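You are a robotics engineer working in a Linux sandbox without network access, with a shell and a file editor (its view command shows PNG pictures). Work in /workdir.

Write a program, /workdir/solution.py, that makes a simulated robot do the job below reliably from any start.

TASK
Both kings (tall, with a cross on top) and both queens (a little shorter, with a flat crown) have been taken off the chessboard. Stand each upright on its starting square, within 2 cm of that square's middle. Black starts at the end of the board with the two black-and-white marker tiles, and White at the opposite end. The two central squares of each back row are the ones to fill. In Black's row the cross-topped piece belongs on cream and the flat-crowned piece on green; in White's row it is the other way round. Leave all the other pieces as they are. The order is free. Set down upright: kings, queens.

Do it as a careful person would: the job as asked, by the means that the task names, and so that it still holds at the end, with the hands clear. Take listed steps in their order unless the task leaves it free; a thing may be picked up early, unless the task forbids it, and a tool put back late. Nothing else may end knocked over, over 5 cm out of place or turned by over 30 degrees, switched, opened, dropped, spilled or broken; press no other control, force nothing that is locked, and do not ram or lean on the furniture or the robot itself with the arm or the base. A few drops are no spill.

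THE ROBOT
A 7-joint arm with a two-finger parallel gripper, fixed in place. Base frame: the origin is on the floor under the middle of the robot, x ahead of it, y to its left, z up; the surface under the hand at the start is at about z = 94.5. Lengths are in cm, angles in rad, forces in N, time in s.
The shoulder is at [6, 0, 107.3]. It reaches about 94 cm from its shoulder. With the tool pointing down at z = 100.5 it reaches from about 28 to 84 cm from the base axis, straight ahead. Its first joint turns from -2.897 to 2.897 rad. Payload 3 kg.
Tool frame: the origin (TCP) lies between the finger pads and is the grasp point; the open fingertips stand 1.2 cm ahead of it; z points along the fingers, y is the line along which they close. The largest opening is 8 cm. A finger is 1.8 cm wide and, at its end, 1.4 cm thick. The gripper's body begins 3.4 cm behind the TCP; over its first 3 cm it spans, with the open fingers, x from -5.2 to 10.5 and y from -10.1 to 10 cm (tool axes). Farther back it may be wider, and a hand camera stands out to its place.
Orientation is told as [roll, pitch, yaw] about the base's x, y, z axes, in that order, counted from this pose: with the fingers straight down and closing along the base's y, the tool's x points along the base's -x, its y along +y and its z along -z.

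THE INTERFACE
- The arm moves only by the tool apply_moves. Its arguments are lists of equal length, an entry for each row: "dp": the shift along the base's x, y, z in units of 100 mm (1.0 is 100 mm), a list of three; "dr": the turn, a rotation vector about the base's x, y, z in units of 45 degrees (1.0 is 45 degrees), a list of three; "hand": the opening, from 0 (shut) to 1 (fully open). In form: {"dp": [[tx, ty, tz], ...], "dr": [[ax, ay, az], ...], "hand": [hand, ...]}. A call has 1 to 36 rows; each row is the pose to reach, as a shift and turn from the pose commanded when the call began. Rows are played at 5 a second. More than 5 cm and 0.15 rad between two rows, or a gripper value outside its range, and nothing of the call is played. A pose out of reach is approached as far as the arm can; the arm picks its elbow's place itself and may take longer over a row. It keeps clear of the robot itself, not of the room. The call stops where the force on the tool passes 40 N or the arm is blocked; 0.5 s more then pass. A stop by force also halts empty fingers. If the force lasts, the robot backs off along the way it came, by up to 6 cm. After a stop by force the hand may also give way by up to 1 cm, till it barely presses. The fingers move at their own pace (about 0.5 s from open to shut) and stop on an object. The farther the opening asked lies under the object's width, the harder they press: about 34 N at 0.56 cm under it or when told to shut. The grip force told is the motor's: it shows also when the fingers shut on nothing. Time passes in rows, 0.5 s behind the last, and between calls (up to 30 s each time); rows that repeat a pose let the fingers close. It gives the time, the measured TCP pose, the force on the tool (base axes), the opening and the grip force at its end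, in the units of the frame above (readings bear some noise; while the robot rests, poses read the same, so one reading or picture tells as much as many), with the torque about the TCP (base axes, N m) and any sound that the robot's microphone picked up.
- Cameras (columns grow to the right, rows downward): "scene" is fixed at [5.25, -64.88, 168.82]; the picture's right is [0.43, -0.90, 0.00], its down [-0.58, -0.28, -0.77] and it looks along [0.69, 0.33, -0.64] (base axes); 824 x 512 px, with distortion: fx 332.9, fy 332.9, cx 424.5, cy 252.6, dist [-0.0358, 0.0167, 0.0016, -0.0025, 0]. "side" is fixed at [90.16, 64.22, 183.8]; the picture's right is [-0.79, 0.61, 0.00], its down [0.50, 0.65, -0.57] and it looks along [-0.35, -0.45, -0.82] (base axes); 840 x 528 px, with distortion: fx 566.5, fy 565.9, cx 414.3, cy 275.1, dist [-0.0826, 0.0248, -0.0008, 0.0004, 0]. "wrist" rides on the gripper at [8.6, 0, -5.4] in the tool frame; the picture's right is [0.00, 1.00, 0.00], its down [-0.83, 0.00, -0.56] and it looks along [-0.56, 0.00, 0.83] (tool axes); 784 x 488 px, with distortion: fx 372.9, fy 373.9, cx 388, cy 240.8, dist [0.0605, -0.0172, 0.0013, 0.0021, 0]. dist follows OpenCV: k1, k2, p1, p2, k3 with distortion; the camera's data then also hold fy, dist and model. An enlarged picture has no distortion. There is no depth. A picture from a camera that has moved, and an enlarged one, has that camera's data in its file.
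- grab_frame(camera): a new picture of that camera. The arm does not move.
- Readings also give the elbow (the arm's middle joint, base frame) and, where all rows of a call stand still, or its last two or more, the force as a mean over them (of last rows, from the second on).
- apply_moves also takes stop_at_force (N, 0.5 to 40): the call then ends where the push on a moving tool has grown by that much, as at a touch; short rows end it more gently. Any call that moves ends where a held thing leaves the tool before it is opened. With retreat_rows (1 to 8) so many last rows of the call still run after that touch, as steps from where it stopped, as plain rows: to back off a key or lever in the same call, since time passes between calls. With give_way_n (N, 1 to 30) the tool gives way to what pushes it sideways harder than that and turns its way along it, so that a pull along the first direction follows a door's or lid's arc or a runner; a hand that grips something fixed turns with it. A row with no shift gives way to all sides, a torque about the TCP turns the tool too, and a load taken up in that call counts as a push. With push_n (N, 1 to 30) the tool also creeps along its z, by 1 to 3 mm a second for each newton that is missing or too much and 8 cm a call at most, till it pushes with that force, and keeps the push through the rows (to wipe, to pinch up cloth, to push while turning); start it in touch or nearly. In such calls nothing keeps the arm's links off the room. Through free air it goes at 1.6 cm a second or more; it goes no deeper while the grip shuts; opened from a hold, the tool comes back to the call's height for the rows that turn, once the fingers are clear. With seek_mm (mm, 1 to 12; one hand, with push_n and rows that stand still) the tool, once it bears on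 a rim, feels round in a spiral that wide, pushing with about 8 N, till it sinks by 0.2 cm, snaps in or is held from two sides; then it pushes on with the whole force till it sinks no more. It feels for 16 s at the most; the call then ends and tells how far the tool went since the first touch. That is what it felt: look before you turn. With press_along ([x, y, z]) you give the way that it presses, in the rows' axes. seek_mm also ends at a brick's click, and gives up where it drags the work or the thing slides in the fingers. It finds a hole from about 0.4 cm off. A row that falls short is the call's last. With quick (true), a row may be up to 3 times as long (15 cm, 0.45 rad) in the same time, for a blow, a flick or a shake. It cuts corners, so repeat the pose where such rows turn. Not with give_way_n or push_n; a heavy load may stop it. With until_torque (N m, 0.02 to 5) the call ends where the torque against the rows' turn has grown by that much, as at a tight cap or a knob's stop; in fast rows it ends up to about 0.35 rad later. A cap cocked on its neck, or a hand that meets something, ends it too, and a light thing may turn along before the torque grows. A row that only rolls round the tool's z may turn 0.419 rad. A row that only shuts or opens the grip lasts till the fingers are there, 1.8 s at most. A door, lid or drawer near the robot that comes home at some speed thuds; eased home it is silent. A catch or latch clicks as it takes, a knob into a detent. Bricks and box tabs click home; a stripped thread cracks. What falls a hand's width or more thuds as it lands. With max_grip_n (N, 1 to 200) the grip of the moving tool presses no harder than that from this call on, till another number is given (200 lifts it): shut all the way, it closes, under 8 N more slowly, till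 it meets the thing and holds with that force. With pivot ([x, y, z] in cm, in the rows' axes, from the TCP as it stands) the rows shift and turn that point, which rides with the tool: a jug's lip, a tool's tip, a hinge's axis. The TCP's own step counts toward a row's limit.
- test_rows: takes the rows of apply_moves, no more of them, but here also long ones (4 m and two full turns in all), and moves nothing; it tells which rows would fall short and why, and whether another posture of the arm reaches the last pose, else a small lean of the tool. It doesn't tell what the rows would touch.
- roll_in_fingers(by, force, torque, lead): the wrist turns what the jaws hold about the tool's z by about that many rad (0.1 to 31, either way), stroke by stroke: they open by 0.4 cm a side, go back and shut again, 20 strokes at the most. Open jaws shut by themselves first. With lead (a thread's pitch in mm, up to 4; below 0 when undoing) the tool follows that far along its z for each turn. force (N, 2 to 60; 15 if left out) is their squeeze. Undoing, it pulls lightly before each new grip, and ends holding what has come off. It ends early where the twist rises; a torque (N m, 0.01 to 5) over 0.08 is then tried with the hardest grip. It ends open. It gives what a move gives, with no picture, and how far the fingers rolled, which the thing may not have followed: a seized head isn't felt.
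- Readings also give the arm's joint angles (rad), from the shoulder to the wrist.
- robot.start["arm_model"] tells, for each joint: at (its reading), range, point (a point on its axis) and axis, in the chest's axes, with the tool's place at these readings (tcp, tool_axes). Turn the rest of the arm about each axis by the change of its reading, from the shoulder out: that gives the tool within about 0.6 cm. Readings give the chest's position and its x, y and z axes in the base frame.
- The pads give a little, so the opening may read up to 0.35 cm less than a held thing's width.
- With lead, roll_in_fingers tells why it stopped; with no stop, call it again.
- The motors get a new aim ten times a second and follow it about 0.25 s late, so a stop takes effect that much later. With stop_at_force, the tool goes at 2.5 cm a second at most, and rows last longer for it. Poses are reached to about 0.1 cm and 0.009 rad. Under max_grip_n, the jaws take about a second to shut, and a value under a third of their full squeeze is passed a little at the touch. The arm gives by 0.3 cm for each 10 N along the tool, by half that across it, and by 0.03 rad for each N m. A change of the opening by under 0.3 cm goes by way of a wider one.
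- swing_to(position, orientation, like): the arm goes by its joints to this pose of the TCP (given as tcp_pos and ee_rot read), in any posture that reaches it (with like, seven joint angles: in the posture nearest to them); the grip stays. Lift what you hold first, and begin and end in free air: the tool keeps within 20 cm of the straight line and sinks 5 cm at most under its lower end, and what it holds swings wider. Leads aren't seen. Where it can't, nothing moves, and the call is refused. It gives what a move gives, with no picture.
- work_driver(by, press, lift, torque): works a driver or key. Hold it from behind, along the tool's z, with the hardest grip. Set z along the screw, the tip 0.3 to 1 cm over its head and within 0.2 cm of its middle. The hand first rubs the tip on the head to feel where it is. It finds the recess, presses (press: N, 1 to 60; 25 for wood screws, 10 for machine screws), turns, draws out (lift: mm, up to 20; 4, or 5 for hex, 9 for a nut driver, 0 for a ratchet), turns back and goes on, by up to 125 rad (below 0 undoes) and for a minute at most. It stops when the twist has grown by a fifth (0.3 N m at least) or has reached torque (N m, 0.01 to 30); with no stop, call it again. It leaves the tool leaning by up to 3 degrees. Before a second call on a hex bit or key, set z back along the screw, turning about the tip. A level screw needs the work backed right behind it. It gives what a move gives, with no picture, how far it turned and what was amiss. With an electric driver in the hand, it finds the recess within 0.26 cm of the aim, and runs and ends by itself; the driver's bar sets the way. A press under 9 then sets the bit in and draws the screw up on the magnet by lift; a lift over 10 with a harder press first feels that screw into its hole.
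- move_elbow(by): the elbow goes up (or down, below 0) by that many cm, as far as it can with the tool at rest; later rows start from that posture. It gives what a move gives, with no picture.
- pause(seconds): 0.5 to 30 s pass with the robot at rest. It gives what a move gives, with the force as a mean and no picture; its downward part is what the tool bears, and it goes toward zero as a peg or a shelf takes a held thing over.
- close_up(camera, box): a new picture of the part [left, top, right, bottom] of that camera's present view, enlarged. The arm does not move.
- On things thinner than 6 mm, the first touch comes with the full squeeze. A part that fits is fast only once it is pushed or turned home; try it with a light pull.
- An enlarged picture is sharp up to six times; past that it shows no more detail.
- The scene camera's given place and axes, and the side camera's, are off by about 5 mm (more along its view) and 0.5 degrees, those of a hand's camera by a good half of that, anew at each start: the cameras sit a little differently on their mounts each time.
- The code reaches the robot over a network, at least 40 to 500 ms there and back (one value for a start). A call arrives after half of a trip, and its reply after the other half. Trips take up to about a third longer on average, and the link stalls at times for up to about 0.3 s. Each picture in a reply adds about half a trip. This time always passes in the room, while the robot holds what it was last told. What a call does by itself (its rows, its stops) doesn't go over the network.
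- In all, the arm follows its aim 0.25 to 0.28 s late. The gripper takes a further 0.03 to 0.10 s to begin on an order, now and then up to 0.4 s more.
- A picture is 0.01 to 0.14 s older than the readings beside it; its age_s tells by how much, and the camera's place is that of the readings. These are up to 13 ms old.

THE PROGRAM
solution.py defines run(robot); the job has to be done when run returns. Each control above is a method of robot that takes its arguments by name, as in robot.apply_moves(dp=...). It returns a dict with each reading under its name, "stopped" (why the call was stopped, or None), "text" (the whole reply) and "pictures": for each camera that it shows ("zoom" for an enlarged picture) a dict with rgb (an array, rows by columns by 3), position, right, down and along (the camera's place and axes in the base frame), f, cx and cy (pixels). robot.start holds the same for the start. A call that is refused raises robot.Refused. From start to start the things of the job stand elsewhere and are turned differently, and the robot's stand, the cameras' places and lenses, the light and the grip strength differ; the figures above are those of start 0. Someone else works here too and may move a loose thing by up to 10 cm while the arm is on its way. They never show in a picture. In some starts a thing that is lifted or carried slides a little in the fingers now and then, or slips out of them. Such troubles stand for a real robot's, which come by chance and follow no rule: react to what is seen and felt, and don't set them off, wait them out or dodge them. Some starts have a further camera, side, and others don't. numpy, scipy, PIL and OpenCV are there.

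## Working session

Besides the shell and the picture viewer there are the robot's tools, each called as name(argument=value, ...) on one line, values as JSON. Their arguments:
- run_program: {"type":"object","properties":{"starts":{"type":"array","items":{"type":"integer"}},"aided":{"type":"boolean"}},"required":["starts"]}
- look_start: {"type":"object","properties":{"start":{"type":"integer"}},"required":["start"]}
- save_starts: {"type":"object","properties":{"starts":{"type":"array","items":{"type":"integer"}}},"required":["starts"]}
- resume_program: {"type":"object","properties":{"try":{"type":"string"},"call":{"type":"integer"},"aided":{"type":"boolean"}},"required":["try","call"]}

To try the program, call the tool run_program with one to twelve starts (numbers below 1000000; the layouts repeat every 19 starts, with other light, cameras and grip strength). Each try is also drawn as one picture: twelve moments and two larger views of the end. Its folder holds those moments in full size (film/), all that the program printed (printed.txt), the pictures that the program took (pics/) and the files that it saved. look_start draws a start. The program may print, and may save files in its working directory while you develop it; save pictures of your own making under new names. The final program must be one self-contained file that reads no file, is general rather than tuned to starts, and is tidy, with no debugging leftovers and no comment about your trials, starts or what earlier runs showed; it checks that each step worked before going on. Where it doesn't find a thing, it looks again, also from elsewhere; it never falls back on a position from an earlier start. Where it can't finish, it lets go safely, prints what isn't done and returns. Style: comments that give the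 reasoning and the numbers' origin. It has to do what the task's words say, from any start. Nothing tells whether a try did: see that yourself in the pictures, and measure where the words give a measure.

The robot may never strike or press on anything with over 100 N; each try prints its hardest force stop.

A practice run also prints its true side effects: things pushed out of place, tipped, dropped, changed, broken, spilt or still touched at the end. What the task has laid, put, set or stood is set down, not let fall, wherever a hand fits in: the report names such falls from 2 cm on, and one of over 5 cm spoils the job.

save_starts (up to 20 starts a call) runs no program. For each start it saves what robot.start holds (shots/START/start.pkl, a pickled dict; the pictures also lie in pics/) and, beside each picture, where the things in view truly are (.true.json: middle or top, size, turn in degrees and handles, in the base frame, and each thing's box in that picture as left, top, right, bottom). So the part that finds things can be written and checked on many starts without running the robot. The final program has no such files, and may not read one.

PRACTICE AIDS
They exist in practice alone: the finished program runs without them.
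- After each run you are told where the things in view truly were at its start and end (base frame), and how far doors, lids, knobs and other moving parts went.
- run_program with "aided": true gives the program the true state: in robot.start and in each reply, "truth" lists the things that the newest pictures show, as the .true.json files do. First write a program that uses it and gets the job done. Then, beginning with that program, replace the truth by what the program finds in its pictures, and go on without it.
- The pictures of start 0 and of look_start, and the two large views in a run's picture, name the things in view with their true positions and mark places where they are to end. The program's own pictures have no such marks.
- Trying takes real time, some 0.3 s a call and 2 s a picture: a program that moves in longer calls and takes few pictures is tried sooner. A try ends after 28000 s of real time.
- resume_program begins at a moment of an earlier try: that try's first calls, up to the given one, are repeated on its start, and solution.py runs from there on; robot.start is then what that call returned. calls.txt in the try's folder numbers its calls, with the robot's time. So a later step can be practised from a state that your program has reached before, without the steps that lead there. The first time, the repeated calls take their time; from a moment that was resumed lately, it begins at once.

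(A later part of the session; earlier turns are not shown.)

```bash
cd /workdir && cat src/d_plan.py
```

```text
# ---------------------------------------------------------------------------------------------
# Planning
# ---------------------------------------------------------------------------------------------
# The fingers' opening: on the table 0.9 to each side of the widest head, and between the pieces
# on the board just 0.55 to each side of the piece's own.
OPENING, NARROW_OPENING = 4.0, {"king": 2.9, "queen": 3.3}
CARRY_RISE = BOARD_RISE + 12.0  # a carried foot above the table: 2.3 over a king on the board
HOP_RISE = 1.5                  # the same for a hop, a short move over bare table
ENOUGH_ROOM = 1.5               # more than this is no safer: the hand is placed to about 0.2
REGRIP_COST = 0.3               # what a second grip must gain, in cm of room
# A grip is the pads' height along the piece and the hand's lean (degrees) from its axis.  At the
# lowest heights the pads hold the collar, the head's flare rests on their upper edge, and the
# hand's body (3.4 behind them) just clears the tallest piece.
GRIP_HEIGHTS = {"king": (6.7, 7.2, 7.9), "queen": (6.8, 7.2, 7.95)}
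# Leaning adds reach, but the pads' edge then slopes and the head can slide off it.  So a piece
# is carried to the board upright where that can be done, if need be after a hop.
LEANS = (-20, -10, 0, 10, 20, 25, 30, 35, 40, 45, 50, 55, 60)
LEAN_COST = 0.6
# A lying piece is taken by its stem or under its head and stood up with the hand nearly level.
# Between -50 and 70 degrees the hand would touch the table at the taking.  The last grips
# can't stand it up, but reach farther, for a hop; past 115 the hand would touch its foot.
RAISING_GRIPS = [*itertools.product((5.2, 7.1), (70, 75, 80, 85)), (7.1, -50)]
LYING_GRIPS = RAISING_GRIPS + [(5.2, 95), (5.2, 115), (5.2, -90), (5.2, -60)]


@dataclass
class Way:
    """One way for the hand to come to a piece.  Its path has four points: at carrying height,
    just above the pieces' tops, nearly there, and at the grip."""
    grip: tuple
    opening: float
    axes: np.ndarray
    path: np.ndarray
    worth: float        # its room in cm, less what speaks against it

    def shifted(self, by):
        return replace(self, path=self.path + by)


def hand_poses(piece, board, grips):
    """For the grips on this piece from all sides: the grips, the sides that the camera faces,
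    the hand's leans from the vertical, and the places of the pads."""
    if piece.standing:
        grips = grips or itertools.product(GRIP_HEIGHTS[piece.kind], LEANS)
        # A hand that leans far can only point away from the robot.
        grid = np.array([(height, lean, side) for height, lean in grips for side in
                         (range(-180, 180, 15) if lean < 20 else range(-48, 49, 8))], float)
        return (grid[:, :2], bearing(piece.foot) + np.radians(grid[:, 2]), np.radians(grid[:, 1]),
                piece.point(grid[:, :1]))
    grid = np.array(grips or LYING_GRIPS, float)
    side = np.sign(grid[:, 1])      # 1 where the camera is over the head, -1 over the foot
    at = piece.point(grid[:, :1])
    at[:, 2] = board.table_z + 1.75     # leaves the fingertips 0.3 over the table
    return (grid, np.arctan2(side * piece.axis[1], side * piece.axis[0]),
            np.radians(grid[:, 1]) - side * (np.pi / 2 + LYING_DIP), at)


class Ways:
    """All ways that the arm can reach for a piece where it is, or where it is to be.  With `hop`
    they also have to carry it by that shift and leave it there."""

    def __init__(self, piece, board, grips=None, hop=None):
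        grips, facing, lean, at = hand_poses(piece, board, grips)
        # Between the pieces on the board the way is straight up.  On the table a leaning hand
        # also draws back as it rises, since the arm reaches less far up there.
        on_board = board.distance(piece.foot) < 0
        back = heading(facing) * np.sin(lean)[:, None] * (0 if on_board else 8)
        self.opening = NARROW_OPENING[piece.kind] if on_board else OPENING
        top = np.c_[at[:, :2], board.table_z + CARRY_RISE + grips[:, 0]]
        path = np.stack([top - back, at + 5.5 * UP - 0.4 * back, at + HOP_RISE * UP, at], 1)
        if hop is not None:
            between = path[:, 2:3] + np.linspace(0, 1, 6)[1:-1, None] * hop
            path = np.concatenate([path, between, path[:, ::-1] + hop], 1)
        axes, self.stops = tool_axes(facing, lean), path.shape[1]
        joints, found = solve_arm(path, np.repeat(axes, self.stops, 0))
        keep = found.reshape(-1, self.stops).all(1)
        self.grips, self.axes, self.path = grips[keep], axes[keep], path[keep, :4]
        self.feet = (path - at[:, None] + piece.foot)[keep]
        joints = joints.reshape(-1, self.stops, 7)[keep]
        self.joints = joints.reshape(-1, 7)
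        self.fixed_room = self.least(np.minimum(
            room_from_ground(self.joints, self.opening, board) + (0 if piece.standing else 1),
            room_from_balls(self.joints, self.opening, board.balls())))
        # What speaks against a way, in cm of room: a leaning hand, a high grip, a stretched
        # elbow, and a wrist turned far from the middle of its range.
        self.cost = (0.6 * np.abs(lean[keep]) + LEAN_COST * on_board * (lean[keep] != 0)
                     + 1.5 * np.maximum(self.grips[:, 0] - GRIP_HEIGHTS[piece.kind][0], 0)
                     + np.maximum(0.8 - joints[:, :, 3].min(1), 0)
                     + 0.04 * np.abs(joints[:, 3, 6] + 0.8))
        self.rooms = {}

    def least(self, gaps):
        """For each way, the least of the gaps at its stops."""
        return gaps.reshape(-1, self.stops).min(1)

    def room_from(self, other):
        """Each way's least gap from another king or queen."""
        key = (other.kind, *other.foot, *other.axis)
        if key not in self.rooms:
            balls = other.balls()
            gaps = self.least(room_from_balls(self.joints, self.opening, balls))
            # The held piece's foot travels the path too.  It is 1.6 wide, but needs 1 less of
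            # room than the hand, since neighbours on the board stand as close as that.
            feet = np.concatenate([self.feet, (self.feet[:, 1:] + self.feet[:, :-1]) / 2], 1)
            passing = np.linalg.norm(feet[:, :, None] + 0.6 * UP - balls[:, :3], axis=-1)
            self.rooms[key] = np.minimum(gaps, (passing - balls[:, 3]).min((1, 2)) - 0.6)
        return self.rooms[key]

    def best(self, others, failed=()):
        """For each grip its best way, with these kings and queens about.  Ways like one that
        has failed count for less, so that a new attempt differs."""
        room = np.min([self.fixed_room] + [self.room_from(other) for other in others], 0)
        worth = np.minimum(room, ENOUGH_ROOM) + 0.03 * np.minimum(room, 5) - self.cost
        for way in failed:
            worth -= 0.3 * ((np.linalg.norm(self.path[:, 3] - way.path[3], axis=1) < 1.5)
                            & (np.linalg.norm(self.axes - way.axes, axis=(1, 2)) < 0.5))
        best = {}
        for i in np.argsort(-worth):
            if room[i] > 0:
                grip = tuple(self.grips[i])
                best.setdefault(grip, Way(grip, self.opening, self.axes[i], self.path[i], worth[i]))
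        return best


def top_worth(ways):
    return max((way.worth for way in ways.values()), default=-np.inf)


def best_pair(takes, puts):
    """The worth and the ways of the best transfer.  Both ways have the same grip, so the piece
    arrives upright; the worse of the two counts, and their sum settles ties."""
    pairs = [(takes[grip], puts[grip]) for grip in takes if grip in puts]
    worths = [min(a.worth, b.worth) + 0.01 * (a.worth + b.worth) for a, b in pairs]
    return (max(worths), *pairs[np.argmax(worths)]) if pairs else (-np.inf, None, None)


def choose_order(sources, targets, pieces, board):
    """The pieces that have ways in `sources`, in the order whose tightest steps are roomiest."""
    at_home = {p: replace(p, foot=board.home(p), axis=UP) for p in sources}

    @functools.cache
    def tightness(piece, done):
        others = [at_home[p] if p in done else p for p in pieces if p is not piece]
        return sum(np.exp(-2 * max(top_worth(ways[piece].best(others)), -5))
                   for ways in (sources, targets))

    def cost(order):
        # Among orders that are as good, near pieces go first and so leave the arm's way.
        return sum(tightness(p, frozenset(order[:i])) - 1e-4 * i * reach(p.foot)
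                   for i, p in enumerate(order))

    return min(itertools.permutations(sources), key=cost)


def free_spots(piece, others, board, stands, views):
    """Spots on the table where a piece may be put down for a new grip, each with whether it can
    hop there.  One for each distance from the robot; hops and near spots come first."""
    middle = piece.point(4.3) * [1, 1, 0] + board.table_z * UP
    radii = np.arange(24, 100, 4)[:, None]
    spots = SHOULDER + radii[..., None] * heading(bearing(middle) + np.arange(-12, 13) * 4 / radii)
    spots[..., 2] = board.table_z
    # A thing, a seam or the plate under the board would show as edges in every view.
    disc = np.vstack([r * heading(np.arange(24) * np.pi / 12) for r in np.arange(0.5, 4.1, 0.25)])
    bare = np.zeros(spots.shape[:2], bool)
    for view in views:
        edges, seen = view.sample(view.edges, spots.reshape(-1, 1, 3) + disc)
        smooth = (np.linalg.norm(edges, axis=-1) > 0.3).mean(1) < 0.03
        bare |= (seen.all(1) & smooth).reshape(bare.shape)

    def near(places, distance):
        offsets = spots[..., None, :2] - np.reshape(places, (-1, 3))[:, :2]
        return (np.linalg.norm(offsets, axis=-1) < distance).any(-1)

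    # Near where pieces have been, the edges were their own; those that are there now are known.
    taken = [other.point(4.3) for other in others]
    blocked = spots[~(bare | near([middle, *stands], 8)) | near(taken, 4)]
    ways = middle + np.linspace(0, 1, 12)[:, None] * (spots - middle)[..., None, :]
    hop = np.array([(np.linalg.norm(ring[..., None, :] - blocked, axis=-1) > 2.9).all((1, 2))
                    for ring in ways]) & (board.distance(ways).min(-1) > 3)
    # The table is sure to be there between the board and the `stands` where pieces were found.
    sure = np.vstack([middle, *stands, *board.to_base(*(FRAME * CORNERS[::2, :2].T))])
    hull = cv2.convexHull(sure[:, :2].astype(np.float32))
    outside = np.array([[max(-cv2.pointPolygonTest(hull, spot[:2].tolist(), True), 0)
                         for spot in ring] for ring in spots])
    free = (bare & (outside < 7) & (board.distance(spots) > 8) & ~near(taken, 10) & ~near(middle, 5)
            & (radii >= 36) & (radii <= 72))        # there an upright hand reaches with ease
    cost = np.where(free, 0.1 * outside + 0.02 * np.linalg.norm(spots - middle, axis=-1) - hop, np.inf)
    best = [at for at in enumerate(cost.argmin(1)) if free[at]]
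    return [(spots[at], hop[at]) for at in sorted(best, key=lambda at: cost[at])]


def favourites(ways):
    return sorted(ways, key=lambda grip: -ways[grip].worth)[:13]


def regrips(piece, takes, puts, others, board, spots):
    """Transfers to the spots, for a new grip there: the worth of each with what follows it, the
    piece as it will rest, and the ways to take it and to put it (None for a hop)."""
    for spot, hop in spots:
        there = replace(piece, foot=spot, axis=UP)
        onward = best_pair(Ways(there, board, favourites(puts)).best(others), puts)[0]
        if hop and piece.standing:
            hops = Ways(piece, board, favourites(takes), spot - piece.foot).best(others)
            worth, take, _ = best_pair(hops, hops)
            yield min(worth, onward), there, take, None
        worth, take, put = best_pair(takes, Ways(there, board, favourites(takes)).best(others))
        yield min(worth, onward) - LEAN_COST / 2, there, take, put
    # Last, a lying piece may hop as it lies, to where the hand can stand it up.
    for spot, hop in spots:
        if hop and not piece.standing:
            there = replace(piece, foot=piece.foot + (spot - piece.point(4.3)) * [1, 1, 0])
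            hops = Ways(piece, board, None, there.foot - piece.foot).best(others)
            worth, take, _ = best_pair(hops, hops)
            onward = top_worth(Ways(there, board, RAISING_GRIPS).best(others))
            yield min(worth, onward) - 10, there, take, None


def choose_transfer(piece, takes, puts, others, board, spots):
    """The piece as it is to rest next, with the ways to take it and to put it there: on its
    square, or on a spot if two grips do clearly better than one.  None if there is no way."""
    if not takes or not puts:
        return None
    worth, take, put = best_pair(takes, puts)
    plan = take and (replace(piece, foot=board.home(piece), axis=UP), take, put)
    enough = min(top_worth(takes), top_worth(puts)) - REGRIP_COST - 0.1
    options = regrips(piece, takes, puts, others, board, spots)
    while worth < enough and (option := next(options, None)):
        if option[0] - REGRIP_COST > worth:
            worth, plan = option[0] - REGRIP_COST, option[1:]
    return plan


# The hand camera's place in the tool's axes, and how far it looks aside from the fingers.
CAMERA_PLACE = np.array([8.6, 0.0, -5.4])
CAMERA_ASIDE = np.radians(34)
SAFE_HEIGHT = 22        # above the table: well over the tallest thing on it, a box of 16 cm


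def choose_look(targets, side, rise, distance, balls=np.zeros((0, 4)), earlier=()):
    """The tool pose that shows the hand camera the target points, or None.  It comes as near as
    it can to the wished side (degrees; 0 is from the robot), rise and distance while it stays
    high, keeps the balls out of the line of sight and differs from the `earlier` views."""
    target = np.mean(targets, 0)
    grid = np.array(list(itertools.product(np.radians(np.arange(-180, 180, 15)),
                                           np.radians([-20, -10, 0, 10, 20]), (0, 5, 10, 15))))
    sides, rises = bearing(target) + np.radians(180 + side) + grid[:, 0], np.radians(rise) + grid[:, 1]
    sight = np.cos(rises)[:, None] * heading(sides) + np.sin(rises)[:, None] * UP
    axes = tool_axes(sides, rises + CAMERA_ASIDE - np.pi / 2)
    positions = target + (distance + grid[:, 2:]) * sight - axes @ CAMERA_PLACE
    joints, found = solve_arm(positions, axes)
    cost = np.abs(grid) @ [0.5, 2.0, 0.05] + np.maximum(0.8 - joints[:, 3], 0)
    for point in targets:
        offsets = balls[:, :3] - point
        aside = np.linalg.norm(np.cross(sight[:, None], offsets), axis=-1) - balls[:, 3]
        cost += 2 * ((aside < 0.6) & (sight @ offsets.T > 0)).any(1) / len(targets)
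    for view in earlier:
        cost += 3 * (sight @ unit(view.position - target) > np.cos(np.radians(30)))
    cost[~found | (lowest(joints) < SAFE_HEIGHT)] = np.inf
    best = np.argmin(cost)
    return (positions[best], axes[best]) if np.isfinite(cost[best]) else None
```

```bash
cd /workdir && cat src/e_arm.py
```

```text
# ---------------------------------------------------------------------------------------------
# Moving
# ---------------------------------------------------------------------------------------------
class Setback(Exception):
    """A step didn't go as planned; the job looks again and plans anew."""


class Arm:
    """The robot's controls in terms of tool poses, with the newest readings."""

    def __init__(self, robot):
        self.robot = robot
        self.opening = min(robot.start["gripper_width"], 8.0)
        self._read(robot.start)
        self.aim = self.position, self.axes

    def _read(self, reply):
        self.position = np.array(reply["tcp_pos"], float)
        self.axes = Rotation.from_euler("xyz", reply["ee_rot"]).as_matrix() @ TOOL_DOWN
        self.joints = np.array(reply["joint angles"], float)
        self.width = reply["gripper_width"]

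    def _call(self, control, goal, **arguments):
        """Runs a control that is to end at the goal pose.  Returns why it didn't, or None."""
        try:
            reply = control(**arguments)
        except self.robot.Refused as refusal:
            raise Setback(f"a move was refused ({refusal})") from refusal
        self._read(reply)
        off = np.linalg.norm(self.position - goal[0])
        # Rows count from the commanded pose: the one asked for, unless the call was cut short.
        short = reply["stopped"] or "out of reach" in reply["text"] or off > 0.8
        self.aim = (self.position, self.axes) if short else goal
        return reply["stopped"] or ("it fell short" if off > 1.5 else None)

    def _play(self, positions, axes, **options):
        """Plays the poses as rows, 36 to a call."""
        for first in range(0, len(positions), 36):
            rows = slice(first, first + 36)
            shifts = (positions[rows] - self.aim[0]) / 10
            turns = Rotation.from_matrix(axes[rows] @ self.aim[1].T).as_rotvec() / (np.pi / 4)
            stopped = self._call(self.robot.apply_moves, (positions[rows][-1], axes[rows][-1]),
                                 dp=shifts.tolist(), dr=turns.tolist(),
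                                 hand=[self.opening / 8] * len(shifts), **options)
            if stopped:
                return stopped
        return None

    def move(self, points, axes=None, step=2.0, **options):
        """Goes straight from point to point, `step` cm a row at most, and turns on the way.
        Returns why it ended early, or None."""
        corners = np.vstack([self.aim[0], points])
        axes = self.aim[1] if axes is None else axes
        twist = Rotation.from_matrix(axes @ self.aim[1].T).as_rotvec()
        legs = [np.linspace(a, b, int(np.linalg.norm(b - a) / step) + 2)[1:]
                for a, b in zip(corners, corners[1:])]
        line = np.vstack([corners[:1], *legs])
        count = max(len(line) - 1, int(np.linalg.norm(twist) / 0.1) + 1)
        share = np.arange(1, count + 1) / count
        positions = np.stack([np.interp(share, np.linspace(0, 1, len(line)), c) for c in line.T], 1)
        return self._play(positions, turn(share[:, None] * twist) @ self.aim[1], **options)

    def must_move(self, points, axes=None, step=2.0, **options):
        stopped = self.move(points, axes, step, **options)
        if stopped:
            raise Setback(f"a move ended early ({stopped})")

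    def settle(self, position):
        """Takes out the 0.1 to 0.4 cm that the arm is left off by after a longer move."""
        for _ in range(2):
            error = position - self.position
            if np.linalg.norm(error) > 0.12:
                self.must_move([self.aim[0] + error])
                self.aim = position, self.aim[1]

    def set_fingers(self, opening):
        """Three rows and the rest behind them outlast the fingers' lag and travel."""
        self.opening = opening
        for _ in range(2):      # a call may be cut short by news of an earlier slip
            if not self._play(np.tile(self.aim[0], (3, 1)), np.tile(self.aim[1], (3, 1, 1))):
                break

    @property
    def holding(self):
        """The pieces are between 0.9 (stem) and 3.2 (foot) wide; the pads give up to 0.35."""
        return self.opening == 0 and 0.5 < self.width < 3.3

    def travel(self, position, axes):
        """Goes by the joints to a pose in free air.  Long swings are refused, so the big joints
        go 0.9 rad at a time; where the hand would sag on the way, the shoulder lifts it."""
        (goal,), (found,) = solve_arm(position, axes)
        if not found:
            raise Setback("a pose is out of reach")
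        legs = int(np.abs(goal - self.joints)[:4].max() / 0.9) + 1
        for lift in (0, 0.1, 0.2, 0.3, 0.45):
            stops = np.linspace(self.joints, goal, max(legs, 3 if lift else 1) + 1)
            stops[1:-1, 1] = np.maximum(stops[1:-1, 1] - lift, farthest_back(stops[1:-1, 0]))
            heights = lowest(np.linspace(stops[:-1], stops[1:], 7, axis=1).reshape(-1, 7))
            if heights.min() > min(heights[0], heights[-1], SAFE_HEIGHT) - 0.5:
                break
        for joints, tool in zip(stops[1:], link_frames(stops[1:])[:, 6]):
            angles = Rotation.from_matrix(tool[:3, :3] @ TOOL_DOWN).as_euler("xyz")
            stopped = self._call(self.robot.swing_to, (tool[:3, 3], tool[:3, :3]), like=joints.tolist(),
                                 position=tool[:3, 3].tolist(), orientation=angles.tolist())
            if stopped:
                raise Setback(f"a swing ended early ({stopped})")
```

```bash
cd /workdir && cat src/f_job.py
```

```text
# ---------------------------------------------------------------------------------------------
# The job
# ---------------------------------------------------------------------------------------------
ROYALS = [f"{colour} {kind}" for colour in ("white", "black") for kind in PROFILE]
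ROUNDS = 24             # a job without setbacks takes five to eight
NEAR_ENOUGH = 1.2       # from a square's middle: 2 are allowed, and pictures tell it to 0.5
# Rings of survey poses: reach, height, the camera's side (degrees from the outer side) and lean.
# The camera looks past the fingers, so two rings look outward and the last one inward.
SURVEY_RINGS = [(36, 134, 180, 0), (64, 130, 180, -5), (56, 130, 0, 0)]
# Each survey is turned by some degrees, so that it sees apart what the others had in a line.
SURVEY_TURNS = (0, 18, -18, 9, -9, 27, -27)


class Job:
    def __init__(self, robot):
        self.robot, self.arm = robot, Arm(robot)
        self.mount = np.zeros(6)    # the hand camera's error on its mount
        self.board, self.board_sure = None, False
        self.surveys, self.survey_views = 0, []
        self.pieces = {}            # by name: the pieces, as they were last seen
        self.lost = {}              # by name: those that were no longer there
        self.stands = []            # where pieces were found standing on the table
        self.targets = {}           # by name: the ways to the pieces' squares
        self.failed = []            # ways that ended in a setback
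        self.way = None             # the way that the hand has gone down, if any
        self.held = None            # the held piece, in the tool's axes
        self.origin = None          # where its foot was, and the way there

    def missing(self):
        return [name for name in ROYALS if name not in self.pieces]

    def at_home(self, piece):
        return piece.standing and np.linalg.norm(piece.foot - self.board.home(piece)) < NEAR_ENOUGH

    def note(self, piece):
        self.pieces[piece.name] = piece
        self.lost.pop(piece.name, None)

    # ----- Looking ---------------------------------------------------------------------------
    def picture(self):
        view = View(self.robot.grab_frame(camera="wrist")["pictures"]["wrist"], self.arm)
        view.remount(self.mount)
        return view

    def look(self, *wish):
        """A list with the view that comes nearest to the wish; empty if there is no such pose."""
        pose = choose_look(*wish)
        if pose is None:
            return []
        self.arm.travel(*pose)
        return [self.picture()]

    def look_at(self, piece, earlier):
        """A further view.  A standing piece shows its outline from the side, a lying one from
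        above."""
        others = [p for p in self.pieces.values() if not piece.overlaps(p)]
        balls = np.vstack([self.board.balls()] + [p.balls() for p in others])
        targets = piece.point(np.array([[1.0], [3.5], [6.0], [8.0]]))
        return self.look(targets, 70 * len(earlier), 48 if piece.standing else 70, 31, balls, earlier)

    def survey(self):
        """Views of all the table within reach, from high above."""
        arm, views = self.arm, []
        turned = SURVEY_TURNS[self.surveys % len(SURVEY_TURNS)]
        angles = np.radians(np.array([-54, -18, 18, 54]) + turned)
        self.surveys += 1
        for radius, height, side, lean in SURVEY_RINGS:
            for angle in angles if bearing(arm.position) < 0 else angles[::-1]:
                position = np.r_[(SHOULDER + radius * heading(angle))[:2], height]
                arm.travel(position, tool_axes(angle + np.radians(side), np.radians(lean)))
                views.append(self.picture())
        self.survey_views = views
        return list(views)

    def find_board(self):
        """Measures the board and returns the views taken for that."""
        views = self.survey()
        board = locate_board(views)
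        if board is None:
            raise Setback("the board isn't in sight")
        # Three close views from different sides, so that each bare square shows in one of them.
        for side, rise, distance in ((0, 62, 36), (-90, 75, 34), (180, 95, 34)):
            views += self.look([board.middle], side, rise, distance)
        fitted = measure_board(views, board)
        board = fitted and read_board(views, fitted[0])
        if board is None:
            raise Setback("the board's squares or marker tiles couldn't be made out")
        for piece in list(self.pieces.values()):
            if self.at_home(piece):     # if the board has been moved, what stood on it went along
                self.note(replace(piece, foot=board.home(piece)))
        self.board, self.board_sure, self.mount, self.targets = board, True, fitted[1], {}
        return views

    def examine(self, guess):
        """Looks at a guess from two sides and notes the piece, if it is one.  Real pieces score
        0.57 or more; seams and grooves stay under 0.45 upright and under 0.58 lying."""
        views = self.look_at(guess, [])
        if not views or (piece := identify(guess, views)).score < 0.35:
            return
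        views += self.look_at(piece, views)
        piece = identify(piece, views)
        twin = replace(piece, kind="king" if piece.kind == "queen" else "queen")
        if not piece.standing and twin.name in self.lost and piece.name not in self.lost:
            piece = fit_resting(twin, views)    # lying, the two kinds look much alike
        rival = self.pieces.get(piece.name)
        if piece.score > max(0.5 if piece.standing else 0.58, rival.score if rival else 0):
            self.note(piece)
            if piece.standing:
                self.stands.append(piece.foot)

    def search(self, views):
        """Examines what the views suggest while pieces are missing, standing ones first."""
        for scan in (scan_standing, scan_lying):
            if not views or not self.missing():
                return
            for guess in scan(views, self.board):
                if self.missing() and not any(guess.overlaps(p) for p in self.pieces.values()):
                    self.examine(guess)

    def find_pieces(self, views):
        """A lost piece is sought round its last place first, then all over the table."""
        for piece, side in itertools.product(list(self.lost.values()), (0, 120, 240)):
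            views += self.look([piece.foot], side, 62, 40)
        self.search(views)
        for _ in range(2):
            if self.missing() and self.surveys < len(SURVEY_TURNS):
                self.search(self.survey())

    def confirm(self, piece):
        """Checks that the piece is where it is thought to be, and notes where exactly.  A bare
        square among other pieces may score 0.47 in one view, but not 0.42 in several."""
        views = []
        for needed in (0.52, 0.42, 0.42):
            views += self.look_at(piece, views)
            if views and (seen := fit_resting(piece, views)).score > needed:
                self.note(seen)
                return True
        self.pieces.pop(piece.name)
        self.lost[piece.name] = piece
        return False

    # ----- Handling --------------------------------------------------------------------------
    def take(self, piece, way):
        """Takes the piece and lifts it to carrying height."""
        arm = self.arm
        arm.travel(way.path[0], way.axes)
        self.way, arm.opening = way, way.opening
        arm.must_move(way.path[1:2], way.axes)
        # Someone may have moved it meanwhile.  From here it scores 0.56 or more, its empty place
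        # 0.32 at the most, and it is located to 0.3 cm.
        seen = fit_resting(piece, [self.picture()])
        shift = (seen.point(way.grip[0]) - piece.point(way.grip[0])) * [1, 1, 0]
        if seen.score < 0.42 or np.linalg.norm(shift) > 1.0:
            raise Setback(f"the {piece.name} isn't where it was seen")
        self.way = way = replace(way, path=way.path + shift)
        touched = arm.move(way.path[1:], step=1.0, stop_at_force=4)
        if np.linalg.norm(arm.position - way.path[3]) > 0.7:
            raise Setback(f"the hand didn't get to the {piece.name} ({touched})")
        arm.settle(arm.position + 0.2 * UP if touched else way.path[3])
        arm.set_fingers(0)
        if not arm.holding:
            raise Setback(f"the fingers missed the {piece.name}")
        # The fingers bring the piece to the middle between them.
        self.held = replace(seen, foot=(seen.foot - arm.position) @ arm.axes * [1, 0, 1],
                            axis=unit(seen.axis @ arm.axes * [1, 0, 1]))
        self.origin = seen.foot, way
        self.rise()
        if not arm.holding:
            raise Setback(f"the {piece.name} slipped out")

    def put(self, target, way):
        """Sets the held piece down with its foot at the target, and leaves it."""
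        arm = self.arm
        arm.travel(way.path[0], way.axes)
        if not arm.holding:
            raise Setback(f"the {self.held.name} slipped out")
        view = self.picture()
        if self.board_sure and self.board.distance(target) < 0 and not board_in_place(view, self.board):
            self.board_sure = False
            raise Setback("the board isn't where it was seen")
        held = replace(self.held, foot=arm.position + arm.axes @ self.held.foot,
                       axis=arm.axes @ self.held.axis)
        seen = fit_held(held, view, arm)
        end = target - way.axes @ self.held.foot
        # If the piece hangs askew, its foot and the fingers share the error, since both have to
        # pass between the neighbours.  How far it has slid down is left to the touch.
        if seen.score > 0.45:
            end -= (seen.foot - held.foot) * [0.5, 0.5, 0]
        self.way = way = replace(way, path=way.path + end - way.path[3])
        arm.settle(way.path[0])
        # A piece can slide by 2.8 at the most and still be held.  From that height on the hand
        # goes at 1 cm/s, so that it presses with under 10 N when the stop comes 0.25 s late.
        arm.must_move([way.path[1], end + 2.8 * UP], way.axes, step=1.5, stop_at_force=4)
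        touched = arm.move([way.path[2], end - 1.2 * UP], step=0.2, stop_at_force=3)
        if not arm.holding or not touched:
            raise Setback(f"the {held.name} didn't come to stand")
        self.release()

    def release(self):
        self.arm.set_fingers(self.way.opening)
        self.held = None
        self.rise()

    def rise(self):
        """Leaves by the way that the hand came, up to carrying height."""
        path = self.way.path[::-1]
        above = path[path[:, 2] > self.arm.position[2] + 0.5]
        if len(above):
            self.arm.must_move(above, step=1.5)
        self.way = None

    def recover(self):
        """After a setback: puts back what is held and brings the hand up into free air."""
        if self.held and self.arm.holding:
            if self.way:
                self.rise()
            self.put(*self.origin)
        elif self.way:
            self.release()
        self.held = None

    def let_go(self):
        """The last resort: lowers what is held where it is till it touches, and leaves it."""
        arm, top = self.arm, self.arm.position
        arm.move([np.r_[top[:2], TABLE_Z]], step=0.3, stop_at_force=3)
        arm.set_fingers(OPENING)
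        arm.move([top + 6 * UP])

    # ----- The whole -------------------------------------------------------------------------
    def plan(self):
        """The next piece, where it goes, and the ways to take it and to put it there; or None."""
        board = self.board
        # A lost piece may still be there unseen, so its place is kept clear of too.
        pieces = [*self.pieces.values(), *self.lost.values()]
        sources = {p: Ways(p, board) for p in self.pieces.values() if not self.at_home(p)}
        for piece in sources:
            if piece.name not in self.targets:
                self.targets[piece.name] = Ways(replace(piece, foot=board.home(piece), axis=UP), board)
        targets = {p: self.targets[p.name] for p in sources}
        for piece in choose_order(sources, targets, pieces, board):
            others = [p for p in pieces if p is not piece]
            takes, puts = (ways[piece].best(others, self.failed) for ways in (sources, targets))
            spots = free_spots(piece, others, board, self.stands, self.survey_views)
            plan = choose_transfer(piece, takes, puts, others, board, spots)
            if plan:
                return piece, *plan
        return None

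    def step(self):
        """Looks, and moves one piece.  Returns whether another round is called for."""
        views = [] if self.board_sure else self.find_board()
        for piece in list(self.pieces.values()):
            if not self.at_home(piece):
                self.confirm(piece)
        self.find_pieces(views)
        plan = self.plan()
        if plan is None:
            # The last look: a piece may have been disturbed after it was set down.
            placed = [p for p in self.pieces.values() if self.at_home(p)]
            return not all([self.confirm(p) and self.at_home(self.pieces[p.name]) for p in placed])
        piece, target, take, put = plan
        way = take
        try:
            self.take(piece, way)
            way = put
            self.put(target, way)
        except Setback:
            self.failed.append(way)
            raise
        self.note(piece := replace(piece, foot=target, axis=UP))
        if self.at_home(piece):
            self.confirm(piece)
        return True

    def work(self):
        arm = self.arm
        # 130 is well above all things; the first swing begins from there.
        arm.move([np.r_[arm.position[:2], max(arm.position[2], 130)]], step=4)
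        for round_ in range(ROUNDS + 1):
            try:
                self.recover()
                if round_ == ROUNDS or not self.step():
                    break
            except Setback as setback:
                print(f"Setback: {setback}.")
        if arm.holding:
            self.let_go()
        for name in ROYALS:
            if name not in self.pieces:
                print(f"Not done: the {name} wasn't found.")
            elif not self.at_home(self.pieces[name]):
                print(f"Not done: the {name} isn't on its square.")


def run(robot):
    Job(robot).work()
```

```bash
cd /workdir && cat src/c_v_view.py src/c_x_piece.py && cat src/spy.py && cat edit.py dev.py
```

```text
# ---------------------------------------------------------------------------------------------
# Pictures
# ---------------------------------------------------------------------------------------------
def edge_field(log):
    """Per pixel, the direction across the edge there as a vector of twice its angle, so that it
    doesn't matter which side is lighter: in the steel table's glare a white piece is the darker.
    Its length goes from 0 in grain (slopes of 0.01) to 1 on a clear edge (0.1)."""
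    down, right = np.gradient(cv2.GaussianBlur(log, (0, 0), 1.0), axis=(0, 1))
    doubled = np.dstack([(right ** 2 - down ** 2).mean(-1), (2 * right * down).mean(-1)])
    return doubled / ((right ** 2 + down ** 2).mean(-1, keepdims=True) + 0.03 ** 2)


class View:
    """A picture of the hand camera, freed of its distortion, and the camera's place."""

    def __init__(self, picture, arm):
        self.focus = np.array([picture["f"], picture.get("fy", picture["f"])])
        self.centre = np.array([picture["cx"], picture["cy"]])
        lens = np.diag([*self.focus, 1.0])
        lens[:2, 2] = self.centre
        bend = np.array(picture.get("dist", np.zeros(5)), float)
        rgb = np.ascontiguousarray(picture["rgb"], np.uint8)
        self.told = (np.array(picture["position"], float),
                     np.array([picture[k] for k in ("right", "down", "along")], float).T)
        self.position, self.axes = self.told
        # Logarithms make contrasts the same in any light; the 12 keeps grain in the dark small.
        self.log = np.log(cv2.undistort(rgb, lens, bend).astype(np.float32) + 12)
        self.edges = edge_field(self.log)
        self.free = cv2.undistort(np.full(rgb.shape[:2], 255, np.uint8), lens, bend) // 255
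        # The fingers hide what lies behind them; 0.3 wider covers the camera's error.
        for middle, half in hand_boxes(arm.width)[len(HAND_BOXES):]:
            corners = arm.position + (middle + (half + 0.3) * CORNERS) @ arm.axes.T
            cv2.fillConvexPoly(self.free, cv2.convexHull(self.project(corners).astype(np.int32)), 0)
        self.free = cv2.erode(self.free, np.ones((5, 5)), borderValue=0)

    def remount(self, error):
        """Applies the camera's error on its mount: a shift and a turn in its own axes."""
        position, axes = self.told
        self.position, self.axes = position + axes @ error[:3], axes @ turn(error[3:])

    def project(self, points):
        """Pixels of points; those behind the camera land far outside the picture."""
        local = (points - self.position) @ self.axes
        pixels = local[..., :2] / np.maximum(local[..., 2:], 0.5) * self.focus + self.centre
        return np.where(local[..., 2:] > 0.5, pixels, -1e4)

    def sample(self, image, points):
        """The image's values where the points show, and whether they do."""
        pixels = self.project(points).astype(np.float32)
        rows = pixels.reshape(len(pixels), -1, 2)
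        values = cv2.remap(image, rows, None, cv2.INTER_LINEAR)
        seen = cv2.remap(self.free, rows, None, cv2.INTER_NEAREST) > 0
        return values.reshape(pixels.shape[:-1] + image.shape[2:]), seen.reshape(pixels.shape[:-1])


# ---------------------------------------------------------------------------------------------
# Finding pieces by their outlines
# ---------------------------------------------------------------------------------------------
def doubled(tangents):
    """Directions across an outline with these tangents, in the form of `edge_field`."""
    x, y = unit(tangents).T
    return np.c_[y ** 2 - x ** 2, -2 * x * y]


def outline(piece, view, count):
    """Points of the piece that make up its outline in this view, their heights along it, and
    the directions across the outline.  None if the piece is out of the picture."""
    across = unit(np.cross(piece.axis, piece.foot - view.position))
    angles = np.arange(32)[:, None] * np.pi / 16
    circle = np.cos(angles) * across + np.sin(angles) * np.cross(piece.axis, across)
    heights, radii = PROFILE[piece.kind].T
    rings = piece.point(heights[:, None, None]) + radii[:, None, None] * circle
    pixels = view.project(rings)
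    low, high = pixels.min((0, 1)), pixels.max((0, 1))
    if low.min() < -400 or high.min() < -50 or (low > np.add(view.free.shape[::-1], 50)).any():
        return None
    # The body is drawn enlarged, slice by slice, and its border is traced.
    scale = 280 / (high - low).max()
    canvas = np.zeros((300, 300), np.uint8)
    drawn = np.rint((pixels - low) * scale + 10).astype(np.int32)
    for lower, upper in zip(drawn, drawn[1:]):
        cv2.fillConvexPoly(canvas, cv2.convexHull(np.vstack([lower, upper])), 1)
    border = cv2.findContours(canvas, cv2.RETR_EXTERNAL, cv2.CHAIN_APPROX_NONE)[0][0][:, 0]
    at = np.arange(count) * len(border) // count
    tangents = border[(at + 5) % len(border)] - border[at - 5]
    border = (border[at] - 10) / scale + low
    # Each point of the border lies as deep as the nearest point of the rings.
    nearest = ((border[:, None] - pixels.reshape(-1, 2)) ** 2).sum(-1).argmin(1)
    depths = (rings.reshape(-1, 3)[nearest] - view.position) @ view.axes[:, 2]
    rays = np.c_[(border - view.centre) / view.focus, np.ones(count)] @ view.axes.T
    points = view.position + depths[:, None] * rays
    return points, (points - piece.foot) @ piece.axis, doubled(tangents)


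def agreement(piece, view, trials, count):
    """For trial changes (n, 6) of the piece's foot and axis: how well the picture's edges run
    along its outline (1 all round, about 0 by chance), and the share of it that is in sight."""
    found = outline(piece, view, count)
    if found is None:
        return np.zeros((2, len(trials)))
    points, heights, across = found
    edges, seen = view.sample(view.edges, points + trials[:, None, :3]
                              + heights[:, None] * trials[:, None, 3:])
    return np.array([((edges * across).sum(-1) * seen).mean(1), seen.mean(1)])


def fit(piece, views, moves, stiffness=0.0):
    """The piece moved to where its outline fits best, with its score.  Each row of `moves` is
    the largest change of foot and axis to try in one direction; ever finer grids span them.
    Each cm that the foot moves has to gain `stiffness` in score."""
    count = 31 if len(moves) == 2 else 15
    steps = np.array(list(itertools.product(np.linspace(-1, 1, count), repeat=len(moves))))
    first = piece.foot
    for share in (1, 0.25, 0.08):
        trials = share * steps @ moves
        total, seen = sum(agreement(piece, view, trials, 80) for view in views)
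        scores = total / np.maximum(seen, 0.8)      # a fifth of it may be out of sight
        moved = np.linalg.norm(piece.foot + trials[:, :3] - first, axis=1)
        best = np.argmax(scores - stiffness * moved)
        piece = replace(piece, foot=piece.foot + trials[best, :3],
                        axis=unit(piece.axis + trials[best, 3:]), score=scores[best])
    return piece


def fit_resting(piece, views):
    """A piece at rest is sought up to 1.2 from where it is thought to be, well short of the next
    square; a lying one may also be turned about its middle."""
    moves = 1.2 * np.eye(2, 6)
    if not piece.standing:
        aside = 0.12 * np.cross(UP, piece.axis)
        moves = np.vstack([moves, np.r_[-4.3 * aside, aside]])
    return fit(piece, views, moves)


def fit_held(piece, view, arm):
    """A held piece may have slid along itself and swung about the pads.  One view tells these
    apart only roughly, so it takes clear edges to move the piece."""
    lever = (arm.position - piece.foot) @ piece.axis
    sideways, forward = arm.axes[:, 1], unit(np.cross(arm.axes[:, 1], piece.axis))
    swings = [np.r_[-lever * way, way] * angle for way, angle in ((forward, 0.15), (sideways, 0.1))]
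    return fit(piece, [view], np.array([np.r_[1.7 * piece.axis, 0, 0, 0], *swings]), 0.12)


def lightness(piece, views):
    """The median grey level (0 to 255) down the middle of the piece."""
    points = piece.point(np.linspace(0.5, 8, 16)[:, None])
    levels = [log[seen].mean(-1) for log, seen in (view.sample(view.log, points) for view in views)]
    return np.exp(np.median(np.concatenate(levels))) - 12


def identify(guess, views):
    """The king or queen that best explains the views near a guess.  Black pieces read under 50
    in any light, white ones over 90."""
    piece = max((fit_resting(replace(guess, kind=kind), views) for kind in PROFILE),
                key=lambda option: option.score)
    if piece.score > 0:
        piece.colour = "white" if lightness(piece, views) > 66 else "black"
    return piece


def peaks(scores, points, board):
    """Up to eight best spots of a map that lie beside the board, in reach and 3 cm apart."""
    scores = scores * (board.distance(points) > 1) * (reach(points) < FARTHEST)
    for _ in range(8):
        at = np.unravel_index(scores.argmax(), scores.shape)
        if scores[at] > 0.3:        # clutter gets this far, so each spot is looked at closely
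            yield at
        scores[np.linalg.norm(points - points[at], axis=-1) < 3] = 0


def scan_standing(views, board):
    """Guesses at pieces that stand on the table: each kind's outline is tried every 0.3 cm."""
    step, cell = 0.3, 27        # the outline is drawn anew every 27 steps
    feet = plane(*(np.arange(*span, step) for span in SEARCH), board.table_z)
    best = np.zeros(feet.shape[:2])
    for kind in PROFILE:
        total, weight = np.zeros((2,) + feet.shape[:2])
        for view in views:
            maps = np.zeros((2,) + feet.shape[:2], np.float32)
            for r, c in itertools.product(*(range(0, n, cell) for n in feet.shape[:2])):
                part = feet[r:r + cell, c:c + cell]
                middle = part.mean((0, 1))
                # Beyond 75 cm a stem is under 5 pixels wide.
                if reach(middle) < FARTHEST + 5 and np.linalg.norm(middle - view.position) < 75:
                    shifts = (part - middle).reshape(-1, 3)
                    found = agreement(Piece("", kind, middle), view, np.c_[shifts, 0 * shifts], 40)
                    maps[:, r:r + cell, c:c + cell] = found.reshape(2, *part.shape[:2])
            usable = maps[1] > 0.6
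            total += cv2.dilate(maps[0], np.ones((3, 3))) * usable      # a view may be a step off
            weight += maps[1] * usable
        best = np.maximum(best, total / (weight + 0.3))     # several views count more than one
    return [Piece("", "king", feet[at], score=best[at]) for at in peaks(best, feet, board)]


def scan_lying(views, board):
    """Guesses at pieces that lie on the table: their side outline is tried every 5 degrees on a
    top view at the height of their axis."""
    step, half = 0.15, 34
    points = plane(*(np.arange(*span, step) for span in SEARCH), board.table_z + 1.25)
    samples = []
    for view in views:
        log, seen = view.sample(view.log, points)
        # Only within 50 degrees of straight down does a lying piece keep its outline.
        steep = unit(view.position - points)[..., 2] > 0.64
        samples.append((edge_field(log), (seen & steep)[..., None]))
    edges = mean_over_views(samples)
    heights = np.linspace(0.1, 8.3, 42)
    radii = np.mean([np.interp(heights, *profile.T) for profile in PROFILE.values()], 0)
    end = np.linspace(-1.4, 1.4, 15)
    sides = [np.c_[heights, radii], np.c_[heights, -radii], np.c_[0 * end, end]]
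    shape = np.vstack(sides) - (4.3, 0)
    tangents = np.vstack([np.gradient(side, axis=0) for side in sides])
    best, angles = np.zeros((2,) + points.shape[:2])
    for angle in np.radians(np.arange(0, 360, 5)):
        spin = turn(angle * UP)[:2, :2]
        pattern = np.zeros((2 * half + 1, 2 * half + 1, 2), np.float32)
        columns, rows = np.rint(shape @ spin.T / step).astype(int).T + half
        pattern[rows, columns] = doubled(tangents @ spin.T) / len(shape)
        scores = sum(cv2.filter2D(edges[..., k], -1, pattern[..., k]) for k in (0, 1))
        angles[scores > best] = angle
        best = np.maximum(best, scores)
    guesses = []
    for at in peaks(best, points, board):
        axis = np.cos(LYING_DIP) * heading(angles[at]) - np.sin(LYING_DIP) * UP
        guesses.append(Piece("", "king", points[at] - 4.3 * axis, axis, best[at]))
    return guesses


# ======== development harness (not part of the final program) ========
import pickle, time, builtins
_log=open('log.txt','w')
def log(*a): _log.write(' '.join(map(str,a))+'\n'); _log.flush()
def print(*a): log('PRINT',*a); builtins.print(*a)
def r1(x): return np.round(np.asarray(x,float),1).tolist()
KEYS=('time','tcp_pos','ee_rot','wrist_force','torque','gripper_width','finger_force','joint angles','elbow','chest position','chest axes','mean force',"joints allow a turn about the tool's z of")
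class Spy:
    def __init__(s,robot): s.r=robot; s.start=robot.start; s.Refused=robot.Refused; s.truth=robot.start.get('truth',[]); s.last=robot.start; s.n=0; s.prev=None; s.pic=None
    def royals(s): return [t for t in s.truth if t['name'] in('chess king','chess queen')]
    def __getattr__(s,name):
        def call(**kw):
            r=getattr(s.r,name)(**kw); s.n+=1
            if 'truth' in r: s.truth=r['truth']
            if name=='grab_frame': s.pic=r['pictures']['wrist']
            if 'tcp_pos' in r:
                s.last=r
                extra=[l for l in r['text'].split('\n') if l.split(':')[0] not in KEYS]
                if extra: log('     !',s.n,name,r['time'],r['tcp_pos'],'w',r['gripper_width'],extra)
            R=s.royals()
            if len(R)==4:
                if s.prev:
                    for a,b in zip(s.prev,R):
                        d=np.subtract(b['centre'],a['centre'])
                        near=min(np.linalg.norm(np.subtract(b['centre'],s.last['tcp_pos'])),np.linalg.norm(np.subtract(a['centre'],s.tcp)))
                        if np.linalg.norm(d)>0.5 and (near>6 or b['tilt']>20): log('   MOVED',s.n,name,s.last['time'],b['name'],a['centre'],'->',b['centre'],'tilt',b['tilt'],'tcp',s.tcp,s.last['tcp_pos'])
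                s.prev=R; s.tcp=s.last['tcp_pos']
            return r
        return call
class DevJob(Job):
    shots=0; tag='x'
    def true(s,point):
        R=s.robot.royals()
        if not R: return ''
        t=min(R,key=lambda t:np.linalg.norm(np.array(t['centre'])-point))
        return f"[true {t['name'][6:]} d={r1(np.array(t['centre'])-point)} tilt {t['tilt']}]"
    def desc(s,p): return f"{p.name} {r1(p.foot)} {'' if p.standing else 'lying '+str(r1(p.axis))} s={p.score:.2f} "+s.true(p.point(4.85 if p.kind=='king' else 4.3))
    def at(s): return f"#{s.robot.n} t={s.robot.last['time']}"
    def picture(s):
        v=super().picture(); p=dict(s.robot.pic); p['rgb']=cv2.imencode('.jpg',p['rgb'],[cv2.IMWRITE_JPEG_QUALITY,97])[1]; a=s.arm
        pickle.dump(dict(pic=p,truth=s.robot.truth,position=a.position,axes=a.axes,width=a.width,joints=a.joints,mount=s.mount,board=s.board and vars(s.board)),open(f's{s.shots:03d}_{s.tag}.pkl','wb')); s.shots+=1
        return v
    def survey(s): s.tag='survey'; log('survey',s.at()); r=super().survey(); s.tag='board'; return r
    def find_board(s):
        r=super().find_board(); log('board',r1(s.board.middle),r1(np.degrees(s.board.yaw)),len(s.board.empty),s.at()); return r
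    def find_pieces(s,v): s.tag='local'; return super().find_pieces(v)
    def examine(s,g):
        s.tag='examine'; old=dict(s.pieces); n=s.shots; super().examine(g)
        log(f'  examine s{n}',r1(g.foot),'' if g.standing else 'lying',f'{g.score:.2f} ->',*[s.desc(p) for k,p in s.pieces.items() if old.get(k) is not p])
    def confirm(s,p):
        s.tag='confirm'; n=s.shots; ok=super().confirm(p)
        log(f'  confirm s{n} x{s.shots-n}',s.desc(s.pieces[p.name]) if ok else 'LOST '+s.desc(p)); return ok
    def plan(s):
        t=time.process_time(); r=super().plan()
        if r: log('PLAN',r[0].name,r1(reach(r[0].foot)),'->',r1(r[1]),r1(reach(r[1])),r1(r[2].grip),r1([r[2].worth,r[3].worth]),f'{time.process_time()-t:.1f}s',s.at())
        else: log('PLAN none',s.at())
        return r
    def take(s,p,w):
        s.tag='near'; super().take(p,w); log('  taken w',s.arm.width,s.true(s.arm.position+s.arm.axes@(s.held.point(4.85 if p.kind=='king' else 4.3))),s.at())
    def put(s,t,w): s.tag='hover'; super().put(t,w); log('  put',s.true(t+4.5*UP),s.at())
    def release(s):
        log('  release at',r1(s.arm.position-s.way.path[3]),'w',s.arm.width,'F',s.robot.last['wrist_force'],s.true(s.arm.position-2.5*UP)); super().release()
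def run(robot):
    job=DevJob(Spy(robot)); job.work(); log('END',job.at(),job.shots)
def sub(path, old, new):
    path='/workdir/src/'+path if not path.startswith('/') else path
    s=open(path).read(); assert s.count(old)==1,(path,old,s.count(old)); open(path,'w').write(s.replace(old,new))
import glob,types,time,os,sys
import numpy as np
src=''.join(open(f).read() for f in sorted(glob.glob('/workdir/src/[a-f]_*.py')))
open('/workdir/lib.py','w').write(src)
from lib import *
from dump import load,grid
np.set_printoptions(precision=2,suppress=True,linewidth=170)
def view(f):
    d=load(f); v=View(d['pic'],types.SimpleNamespace(position=d['position'],axes=d['axes'],width=d['width'])); v.d=d; v.name=f; return v
def views(run,tag): return [view(f) for f in sorted(glob.glob(f'{run}/s*_{tag}.pkl'))]
def true_board(run):
    sq={}
    for f in sorted(glob.glob(f'{run}/s0*_board.pkl')): sq.update({t['name'][7:]:np.array(t['top']) for t in load(f)['truth'] if t['name'].startswith('square')})
    mid=np.mean(list(sq.values()),0);d=sq['d8']+sq['e8']-sq['d1']-sq['e1']
    return Board(mid,np.arctan2(d[1],d[0])-np.pi/2)
def rgb(log): return np.clip(np.exp(log)-12,0,255).astype(np.uint8)
RUNS=[r for r in sorted(glob.glob('runs/00[89]_*')+glob.glob('runs/011_*')) if glob.glob(r+'/s010_board.pkl')]
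```

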